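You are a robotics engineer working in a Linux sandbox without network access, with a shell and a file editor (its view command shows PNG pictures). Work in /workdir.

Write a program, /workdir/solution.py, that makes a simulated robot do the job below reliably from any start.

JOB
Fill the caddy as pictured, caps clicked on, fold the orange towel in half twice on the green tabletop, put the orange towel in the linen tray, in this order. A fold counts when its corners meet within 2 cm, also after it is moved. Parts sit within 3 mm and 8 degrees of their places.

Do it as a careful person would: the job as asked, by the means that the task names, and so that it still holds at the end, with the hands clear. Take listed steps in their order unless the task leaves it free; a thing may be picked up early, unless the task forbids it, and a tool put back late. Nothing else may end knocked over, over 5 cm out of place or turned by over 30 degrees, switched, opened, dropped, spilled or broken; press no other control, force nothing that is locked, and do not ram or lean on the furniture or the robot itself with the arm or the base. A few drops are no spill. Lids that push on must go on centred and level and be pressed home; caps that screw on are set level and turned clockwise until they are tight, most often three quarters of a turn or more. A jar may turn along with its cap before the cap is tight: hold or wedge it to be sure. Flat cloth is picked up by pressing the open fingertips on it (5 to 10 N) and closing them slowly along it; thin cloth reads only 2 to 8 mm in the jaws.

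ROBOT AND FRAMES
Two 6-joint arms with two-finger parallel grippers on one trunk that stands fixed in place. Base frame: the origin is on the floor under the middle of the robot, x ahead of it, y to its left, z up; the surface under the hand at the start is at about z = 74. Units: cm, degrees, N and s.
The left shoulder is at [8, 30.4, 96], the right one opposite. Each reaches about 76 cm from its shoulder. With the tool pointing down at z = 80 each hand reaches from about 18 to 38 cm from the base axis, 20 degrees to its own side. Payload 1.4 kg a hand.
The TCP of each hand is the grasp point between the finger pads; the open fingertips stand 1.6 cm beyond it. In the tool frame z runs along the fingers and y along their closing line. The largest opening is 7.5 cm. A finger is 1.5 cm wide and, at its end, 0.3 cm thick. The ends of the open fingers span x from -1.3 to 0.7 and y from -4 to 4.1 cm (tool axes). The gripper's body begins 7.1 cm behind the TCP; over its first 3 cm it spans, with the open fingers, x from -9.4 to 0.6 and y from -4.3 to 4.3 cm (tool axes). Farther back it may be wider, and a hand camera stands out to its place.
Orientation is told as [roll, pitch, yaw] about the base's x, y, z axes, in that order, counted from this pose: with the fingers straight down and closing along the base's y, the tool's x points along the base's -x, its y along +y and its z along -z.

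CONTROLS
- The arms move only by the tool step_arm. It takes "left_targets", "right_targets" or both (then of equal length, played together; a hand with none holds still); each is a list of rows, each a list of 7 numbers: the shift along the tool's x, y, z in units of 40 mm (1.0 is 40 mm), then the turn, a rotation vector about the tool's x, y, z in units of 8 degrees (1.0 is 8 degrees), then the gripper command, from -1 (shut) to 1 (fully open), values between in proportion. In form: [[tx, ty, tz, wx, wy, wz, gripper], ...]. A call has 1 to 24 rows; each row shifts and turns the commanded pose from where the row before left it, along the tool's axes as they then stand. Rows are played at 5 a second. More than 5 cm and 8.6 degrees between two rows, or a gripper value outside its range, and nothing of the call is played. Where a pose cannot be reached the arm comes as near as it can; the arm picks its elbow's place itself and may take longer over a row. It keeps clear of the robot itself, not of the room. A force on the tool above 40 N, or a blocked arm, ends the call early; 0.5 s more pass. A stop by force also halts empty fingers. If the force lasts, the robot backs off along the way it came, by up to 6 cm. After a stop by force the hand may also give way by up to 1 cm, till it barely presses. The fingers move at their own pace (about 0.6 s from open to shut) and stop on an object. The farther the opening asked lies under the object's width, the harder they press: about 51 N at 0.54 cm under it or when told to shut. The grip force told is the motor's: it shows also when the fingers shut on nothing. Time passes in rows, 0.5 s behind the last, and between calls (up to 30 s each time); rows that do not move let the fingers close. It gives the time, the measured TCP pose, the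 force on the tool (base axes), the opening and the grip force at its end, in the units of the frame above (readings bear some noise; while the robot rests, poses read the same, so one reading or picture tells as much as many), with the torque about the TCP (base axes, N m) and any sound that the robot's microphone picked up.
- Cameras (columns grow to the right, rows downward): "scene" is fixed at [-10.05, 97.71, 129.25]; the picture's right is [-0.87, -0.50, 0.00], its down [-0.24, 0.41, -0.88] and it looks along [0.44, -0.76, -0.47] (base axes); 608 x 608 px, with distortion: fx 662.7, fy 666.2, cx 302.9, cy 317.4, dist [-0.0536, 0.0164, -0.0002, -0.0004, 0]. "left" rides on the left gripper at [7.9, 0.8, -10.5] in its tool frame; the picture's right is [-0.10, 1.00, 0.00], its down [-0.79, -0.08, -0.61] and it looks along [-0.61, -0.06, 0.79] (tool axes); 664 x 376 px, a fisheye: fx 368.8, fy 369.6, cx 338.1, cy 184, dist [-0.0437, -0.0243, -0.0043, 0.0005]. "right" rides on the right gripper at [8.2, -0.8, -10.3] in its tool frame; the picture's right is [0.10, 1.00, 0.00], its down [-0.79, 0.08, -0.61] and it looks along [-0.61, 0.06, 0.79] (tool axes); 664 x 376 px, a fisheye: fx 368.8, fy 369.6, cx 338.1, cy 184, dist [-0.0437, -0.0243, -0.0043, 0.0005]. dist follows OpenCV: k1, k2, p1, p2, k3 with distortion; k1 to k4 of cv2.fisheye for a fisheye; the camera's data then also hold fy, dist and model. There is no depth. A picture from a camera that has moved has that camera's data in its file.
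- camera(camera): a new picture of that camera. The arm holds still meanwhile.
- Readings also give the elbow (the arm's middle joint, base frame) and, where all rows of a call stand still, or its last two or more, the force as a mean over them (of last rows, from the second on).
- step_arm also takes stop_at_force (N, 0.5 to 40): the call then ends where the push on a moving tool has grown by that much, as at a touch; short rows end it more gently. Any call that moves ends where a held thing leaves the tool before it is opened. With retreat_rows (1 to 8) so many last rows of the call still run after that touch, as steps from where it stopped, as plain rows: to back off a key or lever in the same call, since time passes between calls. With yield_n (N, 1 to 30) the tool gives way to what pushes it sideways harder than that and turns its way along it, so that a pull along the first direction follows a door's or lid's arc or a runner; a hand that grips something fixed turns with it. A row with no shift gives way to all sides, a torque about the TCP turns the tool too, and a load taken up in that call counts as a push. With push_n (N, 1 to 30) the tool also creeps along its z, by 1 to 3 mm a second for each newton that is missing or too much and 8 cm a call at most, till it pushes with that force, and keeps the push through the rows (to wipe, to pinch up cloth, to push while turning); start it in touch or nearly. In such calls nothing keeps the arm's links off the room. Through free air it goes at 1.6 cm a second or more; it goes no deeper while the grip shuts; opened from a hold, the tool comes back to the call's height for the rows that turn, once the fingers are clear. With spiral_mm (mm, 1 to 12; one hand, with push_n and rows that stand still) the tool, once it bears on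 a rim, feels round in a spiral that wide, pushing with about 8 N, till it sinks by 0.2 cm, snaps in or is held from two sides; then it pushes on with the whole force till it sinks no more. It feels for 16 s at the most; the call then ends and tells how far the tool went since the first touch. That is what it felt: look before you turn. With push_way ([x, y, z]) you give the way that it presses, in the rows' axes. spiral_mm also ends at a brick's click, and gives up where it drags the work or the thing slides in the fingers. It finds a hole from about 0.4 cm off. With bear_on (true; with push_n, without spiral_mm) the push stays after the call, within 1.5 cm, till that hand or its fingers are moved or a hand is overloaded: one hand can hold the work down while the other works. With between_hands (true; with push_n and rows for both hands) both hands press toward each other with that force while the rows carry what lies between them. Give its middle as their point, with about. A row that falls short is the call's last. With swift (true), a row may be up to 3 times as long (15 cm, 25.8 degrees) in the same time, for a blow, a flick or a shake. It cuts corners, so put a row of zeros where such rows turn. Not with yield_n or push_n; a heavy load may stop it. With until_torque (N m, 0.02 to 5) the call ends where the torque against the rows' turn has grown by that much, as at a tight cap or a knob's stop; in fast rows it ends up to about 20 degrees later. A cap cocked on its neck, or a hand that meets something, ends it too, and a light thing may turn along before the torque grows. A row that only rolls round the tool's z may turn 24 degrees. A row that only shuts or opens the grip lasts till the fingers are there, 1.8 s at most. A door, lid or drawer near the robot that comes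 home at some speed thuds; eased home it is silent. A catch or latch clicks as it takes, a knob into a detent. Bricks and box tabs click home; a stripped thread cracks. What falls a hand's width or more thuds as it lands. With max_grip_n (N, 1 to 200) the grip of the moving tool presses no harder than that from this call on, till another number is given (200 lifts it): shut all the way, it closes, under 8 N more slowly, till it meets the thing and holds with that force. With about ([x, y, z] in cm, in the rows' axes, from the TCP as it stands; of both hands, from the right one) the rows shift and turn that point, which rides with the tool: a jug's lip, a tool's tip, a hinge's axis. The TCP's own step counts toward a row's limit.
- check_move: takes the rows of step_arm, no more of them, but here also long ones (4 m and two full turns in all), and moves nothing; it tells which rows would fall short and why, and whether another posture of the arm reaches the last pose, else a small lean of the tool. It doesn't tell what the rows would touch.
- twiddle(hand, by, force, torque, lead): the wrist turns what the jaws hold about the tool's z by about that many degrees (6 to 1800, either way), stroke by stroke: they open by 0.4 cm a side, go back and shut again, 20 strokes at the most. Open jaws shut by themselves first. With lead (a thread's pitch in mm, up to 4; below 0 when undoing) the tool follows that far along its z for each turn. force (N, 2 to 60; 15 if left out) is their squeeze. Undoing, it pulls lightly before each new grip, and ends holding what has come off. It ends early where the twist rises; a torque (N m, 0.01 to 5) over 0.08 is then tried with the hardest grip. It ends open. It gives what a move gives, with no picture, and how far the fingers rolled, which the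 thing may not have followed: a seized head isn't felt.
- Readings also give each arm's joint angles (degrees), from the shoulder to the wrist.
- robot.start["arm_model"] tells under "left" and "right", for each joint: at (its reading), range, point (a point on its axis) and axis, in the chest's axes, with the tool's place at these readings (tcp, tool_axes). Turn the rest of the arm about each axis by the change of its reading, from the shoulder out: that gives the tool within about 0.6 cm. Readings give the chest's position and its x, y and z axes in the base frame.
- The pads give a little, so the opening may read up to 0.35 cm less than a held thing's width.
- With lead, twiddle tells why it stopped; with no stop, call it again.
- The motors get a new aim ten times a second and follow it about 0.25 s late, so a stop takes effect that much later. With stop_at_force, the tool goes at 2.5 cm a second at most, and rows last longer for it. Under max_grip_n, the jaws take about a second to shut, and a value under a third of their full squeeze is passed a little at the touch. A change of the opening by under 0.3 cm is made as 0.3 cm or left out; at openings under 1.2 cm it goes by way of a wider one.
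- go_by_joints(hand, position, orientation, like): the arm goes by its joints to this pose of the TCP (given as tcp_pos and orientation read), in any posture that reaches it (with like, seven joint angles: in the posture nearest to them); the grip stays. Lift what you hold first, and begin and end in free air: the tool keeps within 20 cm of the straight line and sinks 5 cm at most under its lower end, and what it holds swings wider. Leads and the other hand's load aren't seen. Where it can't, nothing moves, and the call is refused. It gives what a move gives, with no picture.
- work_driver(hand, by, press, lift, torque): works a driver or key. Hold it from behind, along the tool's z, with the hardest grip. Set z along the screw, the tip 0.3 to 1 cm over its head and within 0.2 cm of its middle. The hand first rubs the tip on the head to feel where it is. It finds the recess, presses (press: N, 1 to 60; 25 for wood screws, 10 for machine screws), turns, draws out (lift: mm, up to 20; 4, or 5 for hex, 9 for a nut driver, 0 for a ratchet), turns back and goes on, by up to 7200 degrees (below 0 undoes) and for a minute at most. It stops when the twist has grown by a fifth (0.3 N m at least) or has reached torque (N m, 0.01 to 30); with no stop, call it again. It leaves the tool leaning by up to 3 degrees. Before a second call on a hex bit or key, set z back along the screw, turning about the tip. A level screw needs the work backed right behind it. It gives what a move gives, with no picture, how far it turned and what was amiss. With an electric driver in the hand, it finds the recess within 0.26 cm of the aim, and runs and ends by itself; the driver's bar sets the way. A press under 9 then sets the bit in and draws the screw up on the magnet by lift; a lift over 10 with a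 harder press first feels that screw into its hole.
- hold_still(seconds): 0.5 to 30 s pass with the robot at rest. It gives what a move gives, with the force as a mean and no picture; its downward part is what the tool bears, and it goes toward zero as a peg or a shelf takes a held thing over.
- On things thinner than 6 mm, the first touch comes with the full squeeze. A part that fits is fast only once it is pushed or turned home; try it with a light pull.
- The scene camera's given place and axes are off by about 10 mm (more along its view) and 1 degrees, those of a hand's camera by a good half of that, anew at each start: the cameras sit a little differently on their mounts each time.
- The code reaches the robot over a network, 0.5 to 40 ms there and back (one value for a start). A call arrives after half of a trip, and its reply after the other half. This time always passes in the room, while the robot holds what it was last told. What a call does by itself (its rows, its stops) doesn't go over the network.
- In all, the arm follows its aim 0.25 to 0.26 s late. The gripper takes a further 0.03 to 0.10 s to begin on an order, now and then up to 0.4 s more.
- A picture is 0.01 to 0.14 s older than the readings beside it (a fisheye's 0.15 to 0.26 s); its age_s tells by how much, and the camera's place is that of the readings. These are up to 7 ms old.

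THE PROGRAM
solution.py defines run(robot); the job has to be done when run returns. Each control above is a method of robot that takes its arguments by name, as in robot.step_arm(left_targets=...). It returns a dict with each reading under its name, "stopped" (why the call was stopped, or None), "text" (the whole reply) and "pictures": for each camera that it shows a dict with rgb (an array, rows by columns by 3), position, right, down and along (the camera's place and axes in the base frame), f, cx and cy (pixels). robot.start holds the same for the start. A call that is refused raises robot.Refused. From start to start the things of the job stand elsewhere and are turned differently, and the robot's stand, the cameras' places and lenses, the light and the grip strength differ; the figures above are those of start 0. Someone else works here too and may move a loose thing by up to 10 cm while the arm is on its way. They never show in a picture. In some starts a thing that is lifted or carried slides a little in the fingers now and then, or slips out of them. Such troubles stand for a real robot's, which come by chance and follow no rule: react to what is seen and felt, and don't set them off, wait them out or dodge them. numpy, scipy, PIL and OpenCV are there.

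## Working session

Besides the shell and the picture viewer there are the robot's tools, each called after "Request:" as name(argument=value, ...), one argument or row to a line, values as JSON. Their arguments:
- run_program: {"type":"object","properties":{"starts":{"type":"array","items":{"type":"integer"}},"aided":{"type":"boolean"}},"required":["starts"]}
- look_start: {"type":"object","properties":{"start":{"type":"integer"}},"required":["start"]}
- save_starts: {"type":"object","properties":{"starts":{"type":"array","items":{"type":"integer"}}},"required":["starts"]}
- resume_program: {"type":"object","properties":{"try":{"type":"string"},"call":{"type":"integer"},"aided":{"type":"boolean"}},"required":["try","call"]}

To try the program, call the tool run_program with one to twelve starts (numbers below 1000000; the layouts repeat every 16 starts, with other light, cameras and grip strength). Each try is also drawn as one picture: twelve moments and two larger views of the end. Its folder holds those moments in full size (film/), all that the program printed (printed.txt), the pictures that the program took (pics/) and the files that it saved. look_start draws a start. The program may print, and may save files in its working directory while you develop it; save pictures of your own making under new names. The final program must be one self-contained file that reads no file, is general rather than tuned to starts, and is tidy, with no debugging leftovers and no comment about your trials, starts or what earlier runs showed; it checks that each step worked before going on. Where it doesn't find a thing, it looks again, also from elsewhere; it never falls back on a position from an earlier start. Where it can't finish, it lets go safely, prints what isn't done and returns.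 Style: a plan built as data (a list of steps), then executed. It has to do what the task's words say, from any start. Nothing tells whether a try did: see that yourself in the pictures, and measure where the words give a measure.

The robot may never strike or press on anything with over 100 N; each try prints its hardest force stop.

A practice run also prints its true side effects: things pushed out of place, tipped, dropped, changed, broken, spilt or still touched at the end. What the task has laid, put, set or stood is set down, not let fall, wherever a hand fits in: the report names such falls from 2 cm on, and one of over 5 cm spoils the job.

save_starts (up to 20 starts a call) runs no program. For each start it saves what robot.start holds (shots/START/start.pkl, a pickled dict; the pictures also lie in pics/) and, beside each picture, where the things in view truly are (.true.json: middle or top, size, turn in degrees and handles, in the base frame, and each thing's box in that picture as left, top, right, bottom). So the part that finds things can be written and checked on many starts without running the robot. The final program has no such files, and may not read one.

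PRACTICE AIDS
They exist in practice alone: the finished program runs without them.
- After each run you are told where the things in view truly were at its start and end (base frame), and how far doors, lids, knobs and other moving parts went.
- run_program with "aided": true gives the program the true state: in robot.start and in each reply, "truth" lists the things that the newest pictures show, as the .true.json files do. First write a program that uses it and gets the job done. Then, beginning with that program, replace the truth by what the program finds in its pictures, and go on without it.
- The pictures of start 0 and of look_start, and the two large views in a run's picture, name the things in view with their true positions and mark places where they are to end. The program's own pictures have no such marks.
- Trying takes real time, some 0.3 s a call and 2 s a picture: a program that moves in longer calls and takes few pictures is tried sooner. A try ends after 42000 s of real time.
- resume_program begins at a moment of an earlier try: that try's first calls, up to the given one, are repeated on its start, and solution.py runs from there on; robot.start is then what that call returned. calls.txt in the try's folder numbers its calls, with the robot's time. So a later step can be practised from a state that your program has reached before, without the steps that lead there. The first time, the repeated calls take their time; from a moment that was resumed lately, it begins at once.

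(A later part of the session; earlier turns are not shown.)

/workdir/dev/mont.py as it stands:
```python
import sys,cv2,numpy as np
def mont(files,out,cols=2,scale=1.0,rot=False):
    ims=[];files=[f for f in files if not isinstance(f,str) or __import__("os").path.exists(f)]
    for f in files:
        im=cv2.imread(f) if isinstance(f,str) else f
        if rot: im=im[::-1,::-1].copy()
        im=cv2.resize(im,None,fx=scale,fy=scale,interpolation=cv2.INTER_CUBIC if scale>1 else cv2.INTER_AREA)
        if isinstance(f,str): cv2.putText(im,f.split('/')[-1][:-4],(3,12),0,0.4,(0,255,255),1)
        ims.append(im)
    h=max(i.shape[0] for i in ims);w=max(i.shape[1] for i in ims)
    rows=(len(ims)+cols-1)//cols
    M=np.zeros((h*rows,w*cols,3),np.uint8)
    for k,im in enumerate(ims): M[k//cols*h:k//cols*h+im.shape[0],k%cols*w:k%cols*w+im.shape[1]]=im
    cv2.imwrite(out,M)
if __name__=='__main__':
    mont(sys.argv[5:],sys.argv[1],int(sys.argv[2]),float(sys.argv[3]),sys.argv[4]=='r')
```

```bash
cd /workdir && cat dev/pm.py; cat src/75_hands.py src/78_bench.py; for r in 105 111 99 101; do ls runs/094_start$r/pics/*.png | tail -22 | xargs -n1 basename | tr '\n' ' '; echo; done
```

```text
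"""pm.py RUN COLS SCALE i j-k ... : montage of a run's own pictures (by running number, upright)"""
import sys,glob,json,cv2;sys.path.insert(0,'/workdir/dev')
from mont import mont
def pics(run):
    R=glob.glob('/workdir/runs/%s*/'%run)[0]
    return sorted((f for f in glob.glob(R+'pics/*.png') if not f.split('/')[-1].startswith('000_')),key=lambda f:int(f.split('/')[-1].split('_')[0]))
if __name__=='__main__':
    F=pics(sys.argv[1]);ims=[]
    for k in sys.argv[4:]:
        a=list(map(int,k.split('-')))
        for i in range(a[0],a[min(1,len(a)-1)]+1,a[2] if len(a)>2 else 1):
            if i>=len(F): continue
            im=cv2.imread(F[i]);im=im if 'scene' in F[i] else im[::-1,::-1].copy()
            if 'scene' in F[i]: im=cv2.resize(im[130:400,70:547],(664,376))
            cv2.putText(im,'%d %s'%(i,F[i].split('_')[-1][0]),(3,22),0,0.8,(0,255,255),2);ims.append(im)
    mont(ims,'/workdir/v/m.png',int(sys.argv[2]),float(sys.argv[3]));print(len(F))
# ---------------------------------------------------------------- hands on cloth

TIP = vec(-0.12, 0.0, 1.65)
PRESS = 6.0

# A pinch: where the finger on the cloth stands, the way to the other finger, how far off that one starts,
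# the hand's yaw and pitch, and the number of layers to take.
Pinch = namedtuple("Pinch", "point out opening yaw pitch layers")


def level(point, z=TABLE_Z):
    return vec(point[0], point[1], z)


def hand_at(tip, yaw, roll=0.0, pitch=0.0):
    """The hand with its fingertips at a point, rolled about a level line along its yaw."""
    R = tool_axes(roll, 0, yaw) @ TOOL_DOWN @ tool_axes(0, pitch, 0)
    return pose(vec(*tip) - R @ TIP, R)


def within_twist(arm, point, yaw):
    """The nearest yaw that the wrist can turn to at a point."""
    straight = bearing(point - arm.kin.points[0])
    return straight + float(np.clip(wrap(yaw - straight), -110, 110))


def tip_of(arm):
    return apply(arm.pose(), TIP)


def leant(T, axis, angle):
    """A pose turned about a line through the fingertips."""
    return nudged(T @ pose(TIP), np.r_[0, 0, 0, math.radians(angle) * axis]) @ pose(-TIP)


def leant_out(arm, T, margin=3.0, hinged=False):
    """A pose leant away from the shoulder, as far as the arm needs to reach it.

    A hinged hand only rolls, so that cloth still hangs straight from it.
    """
    tip = apply(T, TIP)
    axis = cross(unit((tip - arm.kin.points[0]) * (1, 1, 0)), UP)
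    if hinged:
        axis = unit(T[:3, 0] * (1, 1, 0) * (T[:3, 0] @ axis))
    for lean in (*range(0, 80, 2), *range(-2, -30, -2)):
        if arm.reaches(leant(T, axis, lean), margin=margin):
            return leant(T, axis, lean)
    raise Trouble(f"the {arm.name} hand cannot reach {tip.round(1)}")


def off_trunk(T):
    return from_trunk(apply(T, HAND_BODY)) > 2.8


class Hands:
    """Moves the two hands past each other, and pinches up cloth."""

    def __init__(self, rig, scene):
        self.rig, self.scene = rig, scene

    def other(self, arm):
        return self.rig.left if arm is self.rig.right else self.rig.right

    def steer(self, goals, step=2.5, hinged=False, **options):
        """Take the fingertips on straight lines through lists of poses."""
        poses = {arm: [arm.pose()] for arm in goals}
        for ends in zip(*goals.values()):
            ends = {arm: leant_out(arm, T, 2.0, hinged) for arm, T in zip(goals, ends)}
            count = max(steps_between(poses[arm][-1], T, step) for arm, T in ends.items())
            for arm, T in ends.items():
                A, B = poses[arm][-1] @ pose(TIP), T @ pose(TIP)
                poses[arm] += [leant_out(arm, blend(A, B, (i + 1) / count) @ pose(-TIP), 0.5, hinged) for i in range(count)]
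        paths = {arm: arm.along(poses[arm][1:]) for arm in goals}
        arm = next(iter(goals))
        theirs = paths.get(self.other(arm), itertools.repeat(None))
        gap = min(apart(arm, T, self.other(arm), q) for T, q in zip(poses[arm][1:], theirs))
        if gap < 2:  #D
            note("APART", gap)
        if gap < 0:
            raise Trouble("the hands would meet")
        for arm in goals:
            gaps = [clearance(self.scene, T, arm.opening, (self.scene.tray,)) for T in poses[arm]]
            if min(gaps) < 1:  #D
                note("NEAR", arm.name, min(gaps), poses[arm][np.argmin(gaps)][:3, 3])
            if min(gaps) < min(gaps[0], 0) - 0.5:
                raise Trouble(f"something is in the {arm.name} hand's way")
        self.rig.play(paths, **options)

    def stand_by(self, arm):
        park(self.rig, arm)

    @staticmethod
    def pinching(pinch, width):
        """The hand in a pinch, at a width of its jaws. It is rolled so that the outer finger is on the table."""
        side = np.sign(heading(pinch.yaw + 90) @ pinch.out)
        slope = 0.44 * pinch.layers / max(width, 4.4)
        middle = pinch.point + (pinch.out * math.sqrt(1 - slope ** 2) + UP * slope) * width / 2
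        return hand_at(middle, pinch.yaw, -side * math.degrees(math.asin(slope)), pinch.pitch)

    def plan(self, arm, point, out, opening, yaws=None, pitch=-15, layers=1):
        """The most comfortable pinch that the hand has room for, or None."""
        if yaws is None:
            yaws = sorted((wrap(bearing(out) + turn) for turn in (90, -90)), key=lambda yaw: abs(yaw - facing(arm, point)))
        for yaw, lean in itertools.product(yaws, (0, -5, -10, 5, -15, 10, -20, 15, -25, 20, -30, 25, 30, 35, 40)):
            pinch = Pinch(level(point), out, opening, yaw, pitch + lean, layers)
            wide, shut = self.pinching(pinch, opening), self.pinching(pinch, 0.0)
            poses = wide, shut, self.pinching(pinch, 4.4), shifted(wide, 4 * UP)
            if (all(map(off_trunk, poses)) and arm.reaches(*poses) and clearance(self.scene, wide, opening) > 0.7
                    and min(apart(arm, T, self.other(arm)) for T in poses) > 1.0):
                return pinch
        return None

    def hover(self, arm, pinch, height):
        """Come to a height above a pinch, from the hand's own side or else from above."""
        T = shifted(self.pinching(pinch, pinch.opening), height * UP)
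        aside = unit((tip_of(arm) - T[:3, 3]) * (1, 1, 0)) * min(5.0, norm((tip_of(arm) - T[:3, 3])[:2]))
        ways = [way for way in (shifted(T, aside + 3 * UP), shifted(T, 8 * UP)) if off_trunk(way) and arm.reaches(way)]
        self.steer({arm: [*ways[:1], T]}, 3.0, opening=pinch.opening, rest=2)

    def pinch(self, arm, pinch):
        """Pin the cloth with one finger and sweep its edge up with the other. Returns whether the hand holds it."""
        rig = self.rig
        rig.move(arm, self.pinching(pinch, pinch.opening), 0.7)
        rig.play({arm: [arm.goal] * 2}, push=-PRESS * UP, rest=1, max_grip_n=200)
        for _ in range(4):
            widths = np.linspace(arm.opening, 0, 2 + int(arm.opening / 0.45))[1:]
            try:
                rig.play({arm: arm.along([self.pinching(pinch, width) for width in widths])}, 0.0, -PRESS * UP, rest=2)
                break
            except Stopped:
                note("STOP", arm.name, arm.force, arm.width, tip_of(arm))
                arm.adrift, arm.opening = False, arm.width
        rig.play({arm: [arm.goal] + arm.line(shifted(self.pinching(pinch, 0.0), 2 * UP), 0.7, arm.goal)}, rest=1)
        note("pinched", arm.name, pinch.point[:2], round(pinch.yaw), pinch.pitch, arm.width)
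        return self.holds(arm)

    def let_go(self, pinches):
        """Open as the pinches were shut, so that the inner fingers stay put and the edges fall flat. Then rise."""
        opening = min(pinch.opening for pinch in pinches.values())
        widths = np.linspace(0, opening, 11)[1:]
        self.rig.play({arm: arm.along([leant_out(arm, self.pinching(pinch, width), 0.5) for width in widths])
                       for arm, pinch in pinches.items()}, opening, rest=4)
        self.steer({arm: [shifted(arm.pose(), 3 * UP)] for arm in pinches}, 1.0, rest=2)

    @staticmethod
    def holds(arm):
        return arm.opening < 0.1 and 0.12 < arm.width < 3.5
# ---------------------------------------------------------------- room for the towel

# A patch: the corners of what the cloth covers, and the places that the left hand and the right hand come to.
Patch = namedtuple("Patch", "corners left right")
SPREADING = Patch([(-5, 25), (-5, -25), (17, -22), (19, 22)], [(-11, 24), (15, 22)], [(-11, -24), (15, -22)])
FOLDING = Patch([(0, 25), (0, -25), (17, -25), (17, 25)], [(-3, 23), (17, 23)], [(-3, -23), (17, -23), (9, 18)])


def covered(patch):
    """Points all over a patch."""
    a, b, c, d = np.pad(patch.corners, ((0, 0), (0, 1)))
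    return np.linspace(np.linspace(a, b, 17), np.linspace(d, c, 17), 7).reshape(-1, 3)


def find_bench(rig, room, patch):
    """The place on the table at which a patch has most room, within easy reach of the hands."""
    places, found = lattice((20, 58), (-32, 16), (TABLE_Z, TABLE_Z), 1.0)[:, None], []
    for yaw in range(-30, 41, 5):
        R = turn_z(yaw)
        gaps = room(places + covered(patch) @ R.T)
        cost = np.exp(-gaps / 2).max(axis=1) + np.exp(-gaps / 2).mean(axis=1) + abs(yaw) / 150
        for arm, stances in zip(rig.arms, (patch.left, patch.right)):
            points = places + np.pad(stances, ((0, 0), (0, 1))) @ R.T
            x, y, _ = np.moveaxis(points - arm.kin.points[0], -1, 0)
            out, twist = np.hypot(x, y), arm.side * (np.degrees(np.arctan2(y, x)) - yaw)
            cost += (np.maximum(out - 44, 0) ** 2 / 400 + np.maximum(19 - out, 0) ** 2 / 30
                     + np.maximum(23 - points[..., 0], 0) ** 2 / 20 + np.maximum(twist - 18, 0) ** 2 / 500).sum(axis=1)
        found.append((cost.min(), on_table(*places[cost.argmin(), 0, :2], yaw)))
    return min(found, key=lambda entry: entry[0])[1]


def find_lane(arm, room):
    """The two ends of the longest clear way along which a hand can draw the towel over the table towards its own side."""
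    found, steps = [], np.arange(0, 55, 2.0)
    for ahead, way in itertools.product(range(22, 37, 2), range(30, 101, 4)):
        points = vec(ahead, arm.side * (ahead - 44) / 2, TABLE_Z) + np.outer(steps, heading(arm.side * way))
        out = np.linalg.norm((points - arm.kin.points[0])[:, :2], axis=1)
        for count in range(18, len(steps)):
            lack = np.interp(steps[:count + 1] / steps[count], (0, 0.25, 0.55, 1), (4, 9, 9, 4)) - room(points[:count + 1])
            awkward = max(0, out[count] - 52, 22 - out[:count + 1].min())
            found.append((steps[count] - 4 * max(0, lack.max()) - 0.1 * lack.max() - 3 * awkward, points[[0, count]]))
    return max(found, key=lambda entry: entry[0])[1]


def out_of_the_way(scene, thing, needed):
    """Places for a small thing that keep clear of some points, the nearest first."""
    spots = lattice((29, 50), (14, 62), (TABLE_Z, TABLE_Z), 3.0)
    spots = spots[(cdist(spots, needed).min(axis=1) > 10) & (scene.room(thing)(spots) > 6)]
    spots = spots[np.argsort(np.linalg.norm(spots - thing.pose()[:3, 3], axis=1))]
    return [on_table(*spot[:2], thing.spot[2]) for spot in spots[:8]]
671_right.png 673_right.png 678_left.png 680_left.png 685_right.png 688_right.png 696_right.png 698_right.png 707_right.png 717_right.png 728_right.png 730_right.png 732_right.png 734_right.png 736_right.png 745_right.png 749_left.png 751_left.png 753_left.png 757_left.png 759_left.png 764_left.png 
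873_left.png 875_left.png 877_left.png 896_right.png 898_right.png 900_right.png 902_right.png 904_right.png 912_left.png 914_left.png 929_right.png 931_right.png 940_right.png 942_right.png 944_right.png 960_left.png 962_left.png 970_right.png 972_right.png 981_right.png 983_right.png 985_right.png 
467_right.png 476_right.png 478_right.png 482_left.png 484_left.png 489_right.png 491_right.png 500_right.png 502_right.png 511_right.png 523_right.png 525_right.png 527_right.png 529_right.png 531_right.png 540_right.png 544_left.png 546_left.png 548_left.png 553_left.png 556_left.png 561_left.png 
476_right.png 478_right.png 487_right.png 489_right.png 494_left.png 496_left.png 501_right.png 503_right.png 512_right.png 514_right.png 526_right.png 528_right.png 530_right.png 532_right.png 534_right.png 541_right.png 545_left.png 548_left.png 550_left.png 555_left.png 558_left.png 563_left.png 
```

```bash
cd /workdir && grep -n "ALLOWANCE\|MEETING" src/*.py && cat src/90_plan.py && sed -n 1,120p src/20_arm.py
```

```text
src/80_towel.py:3:LENGTH, BREADTH, MEETING = 49.5, 30.0, 1.95
src/80_towel.py:19:ALLOWANCE, SKEW = 1.7, 0.3
src/80_towel.py:314:            point = middle - (flap + short) * out + ALLOWANCE * along + arm.side * aside + height * UP
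src/80_towel.py:457:        self.judge(min(gaps) - MEETING)
# ---------------------------------------------------------------- the plan

# A step: its name, how it is done, how the hands are made safe when it fails, how often it may fail,
# the step that it builds on, and the step to go back to when the earlier work has come undone.
Step = namedtuple("Step", "name action recover tries needs restart", defaults=(2, None, None))


def plan(rig):
    scene = Scene(rig)
    filler, folder = Filler(rig, scene), Folder(rig, scene)
    return [
        Step("look over the table", filler.begin, filler.recover),
        *(Step(f"seat the {seat.thing}", functools.partial(filler.fill, seat), filler.recover) for seat in SEATS),
        Step("find the towel", folder.survey, folder.recover),
        Step("slide the tray aside", folder.make_room, folder.recover, 2, "find the towel"),
        Step("stand the coin holder aside", lambda: filler.make_room(folder.needed()), filler.recover, 2, "find the towel"),
        Step("spread the towel", folder.spread, folder.recover, 20, "find the towel"),
        Step("fold the towel once", folder.fold_lengthwise, folder.recover, 8, "spread the towel", "spread the towel"),
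        Step("fold the towel again", folder.fold_across, folder.recover, 8, "fold the towel once", "spread the towel"),
        Step("see that its corners meet", folder.check_on_table, folder.recover, 8, "fold the towel again", "spread the towel"),
        Step("put the towel in the tray", folder.put_in_tray, folder.recover, 6, "fold the towel again", "slide the tray aside"),
        Step("see that it lies folded", folder.check_in_tray, folder.recover, 6, "put the towel in the tray", "slide the tray aside"),
        Step("put the tray back", folder.put_back, folder.recover),
        Step("put the coin holder back", filler.put_back, filler.recover),
        Step("take the hands away", filler.finish, filler.recover),
    ]


def attempt(name, action):
    """Do something, and return what went wrong, if anything did."""
    try:
        action()
    except Exception as trouble:
        print(f"{name}: {trouble}")
        note(" < ".join(f"{f.name}:{f.lineno}" for f in __import__("traceback").extract_tb(trouble.__traceback__)[::-1]))
        return trouble
    return None


def execute(steps):
    """Work through the steps. Returns the names of those that are not done."""
    names = [step.name for step in steps]
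    done, failures, index = {None}, dict.fromkeys(names, 0), 0
    while index < len(steps):
        step, index = steps[index], index + 1
        if step.needs not in done:
            continue
        note("STEP", step.name)
        trouble = attempt(step.name, step.action)
        if trouble is None:
            done.add(step.name)
            continue
        attempt("let go", step.recover)
        failures[step.name] += 1
        back = names.index(step.restart if isinstance(trouble, Undone) else step.name)
        done -= set(names[back:])
        if failures[step.name] < step.tries:
            index = back
    return [name for name in names if name not in done]


def run(robot):
    left_over = execute(plan(Rig(robot)))
    print("Not done: " + "; ".join(left_over) if left_over else "All done.")

# ---------------------------------------------------------------- arms

WIDEST = 7.5
PAD = vec(-0.12, 0.0, 0.9)
HAND_BODY = np.vstack([lattice((-10, 1), (-4.3, 4.3), (-6.8, -6.8)), lattice((-10, 1), (-4.3, 4.3), (-9, -9), 2.2),
                       lattice((-7, -1), (-2.9, 2.9), (-20, -11), 3), lattice((7.8, 10.6), (-2, 2), (-13, -10.2), 1.5),
                       lattice((0, 8), (-1, 1), (-12.5, -12.5), 2), lattice((-8, 1), (-6.2, 6.2), (-7.1, -7.1), 3.1)])


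def from_trunk(points):
    """How far points keep from the platform and the columns that the arms stand on."""
    x, y, z = points[:, 0], np.abs(points[:, 1]), points[:, 2]
    platform = np.linalg.norm(np.maximum([x - 15.5, y - 45, z - 85], 0), axis=0)
    column = np.maximum(np.hypot(x - 7, y - 30.4) - 5.2, z - 104)
    return min(platform.min(), column.min())


class Kinematics:
    """One arm's joints as the robot describes them."""

    JOINTS = [0, 1, 3, 4, 5, 6]
    STRAIGHTEST = 19.0

    def __init__(self, model, chest):
        self.zero = np.array(model["at"])[self.JOINTS]
        self.limits = np.array(model["range"], float)[self.JOINTS]
        self.limits[2, 0] = self.STRAIGHTEST
        self.points = np.array(model["point"])[self.JOINTS] + chest
        self.axes = unit(np.array(model["axis"])[self.JOINTS])
        self.tool = pose(np.array(model["tcp"]) + chest, squared(np.array(model["tool_axes"]).T))

    def chain(self, q):
        """The tool's pose, and each joint's point and axis."""
        R, t = np.eye(3), np.zeros(3)
        points, axes = np.empty((6, 3)), np.empty((6, 3))
        for i in range(6):
            points[i], axes[i] = R @ self.points[i] + t, R @ self.axes[i]
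            R = R @ rot(self.axes[i] * math.radians(q[i] - self.zero[i]))
            t = points[i] - R @ self.points[i]
        return pose(t, R) @ self.tool, points, axes

    def forward(self, q):
        return self.chain(q)[0]

    def levers(self, q, point):
        """How a point riding with the tool moves, in cm for each radian of each joint."""
        T, points, axes = self.chain(q)
        return cross(axes, apply(T, point) - points).T

    def weight_torques(self, q):
        """Roughly what the arm's own weight puts on each joint, in N m."""
        T, points, axes = self.chain(q)
        middles = np.array([points[0], (points[1] + points[2]) / 2, (points[2] + points[3]) / 2,
                            (points[3] + points[4]) / 2, points[5], apply(T, (-4, 0, -9))])
        weights = np.triu(np.tile(vec(0, 12, 10, 4.5, 4, 7), (6, 1)))
        arms = weights @ middles - weights.sum(axis=1, keepdims=True) * points
        return np.einsum("ij,ij->i", cross(arms, -UP), axes) / 100

    def solve(self, T, near, margin=0.0):
        """Joint angles for a tool pose, or None where it is out of reach."""
        low, high = self.limits[:, 0] + margin, self.limits[:, 1] - margin
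        low[2] += 2 * margin
        q = np.clip(np.array(near, float), low, high)
        for _ in range(30):
            now, points, axes = self.chain(q)
            miss = np.r_[T[:3, 3] - now[:3, 3], 20 * cv2.Rodrigues(T[:3, :3] @ now[:3, :3].T)[0].ravel()]
            if norm(miss) < 0.004:
                return q
            J = np.vstack([cross(axes, now[:3, 3] - points).T, 20 * axes.T])
            step = np.degrees(np.linalg.solve(J.T @ J + 0.3 * np.eye(6), J.T @ miss))
            moved = np.clip(q + step * min(1.0, 30 / np.abs(step).max()), low, high)
            if np.abs(moved - q).max() < 1e-3 + 0.05 * min(np.abs(step).max(), 30):
                break
            q = moved
        return None


class Arm:
    """An arm's readings and commands, and how its true pose differs from them.

    errors holds the camera's slip on its mount (6), the joints' offsets (6), their flex under
    weight (3) and further offsets that hold only near the present posture (6).
    """

    ERRORS = np.r_[np.zeros(12), 0.04, 0.06, 0.45, np.zeros(6)]
    SPREADS = vec(0.6, 0.5, 0.6, 0.6, 0.6, 0.6, 0.7, 1.2, 1.2, 2.2, 2.2, 2.2, 0.06, 0.1, 0.25,
                  0.15, 0.15, 0.2, 0.4, 0.4, 0.4)
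    SLACK = vec(0.14, 0.08, 0.05, 0, 0.03, 0)
    STIFFNESS = vec(80, 80, 80, 10.5, 10.5, 10.5)
    WORTH_TURNING = vec(0.5, 1.3, 0.9, 0.5, 0.12, 1.5)

    def __init__(self, name, start):
        self.name, self.side = name, 1 if name == "left" else -1
        self.kin = Kinematics(start["arm_model"][name], vec(*start["chest position"]))
        self.errors = self.ERRORS.copy()
        self.lag = np.outer([-1, 0, 1], [0.2, 0.8, 0.55, 0.45, 0.3, 0.35])
        self.read(start)
        self.mount = inverse(self.kin.forward(self.q)) @ camera_pose(start["pictures"][name])
        self.opening, self.travelled, self.adrift = WIDEST, 0.0, True
        self.restart(self.q)

    def restart(self, aim):
        self.aim, self.goal = aim.copy(), aim.copy()
        self.way, self.lead, self.push = np.zeros(6, int), np.zeros(6), np.zeros(3)

    def read(self, reply):
        coarse = np.array(reply[f"{self.name}_joint angles"])[Kinematics.JOINTS]
        told = pose(reply[f"{self.name}_tcp_pos"], tool_axes(*reply[f"{self.name}_orientation"]))
        fine = self.kin.solve(told, coarse, -5)
        self.q = coarse if fine is None else fine
        self.width, self.force = reply[f"{self.name}_width"], vec(*reply[f"{self.name}_force"])

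    def bend(self, q, errors):
        return errors[6:12] + errors[15:] + np.r_[0, errors[12:15], errors[14], 0] * self.kin.weight_torques(q)

    def pose_at(self, q, errors=None):
        return self.kin.forward(q + self.bend(q, self.errors if errors is None else errors))

    def pose(self, errors=None):
```

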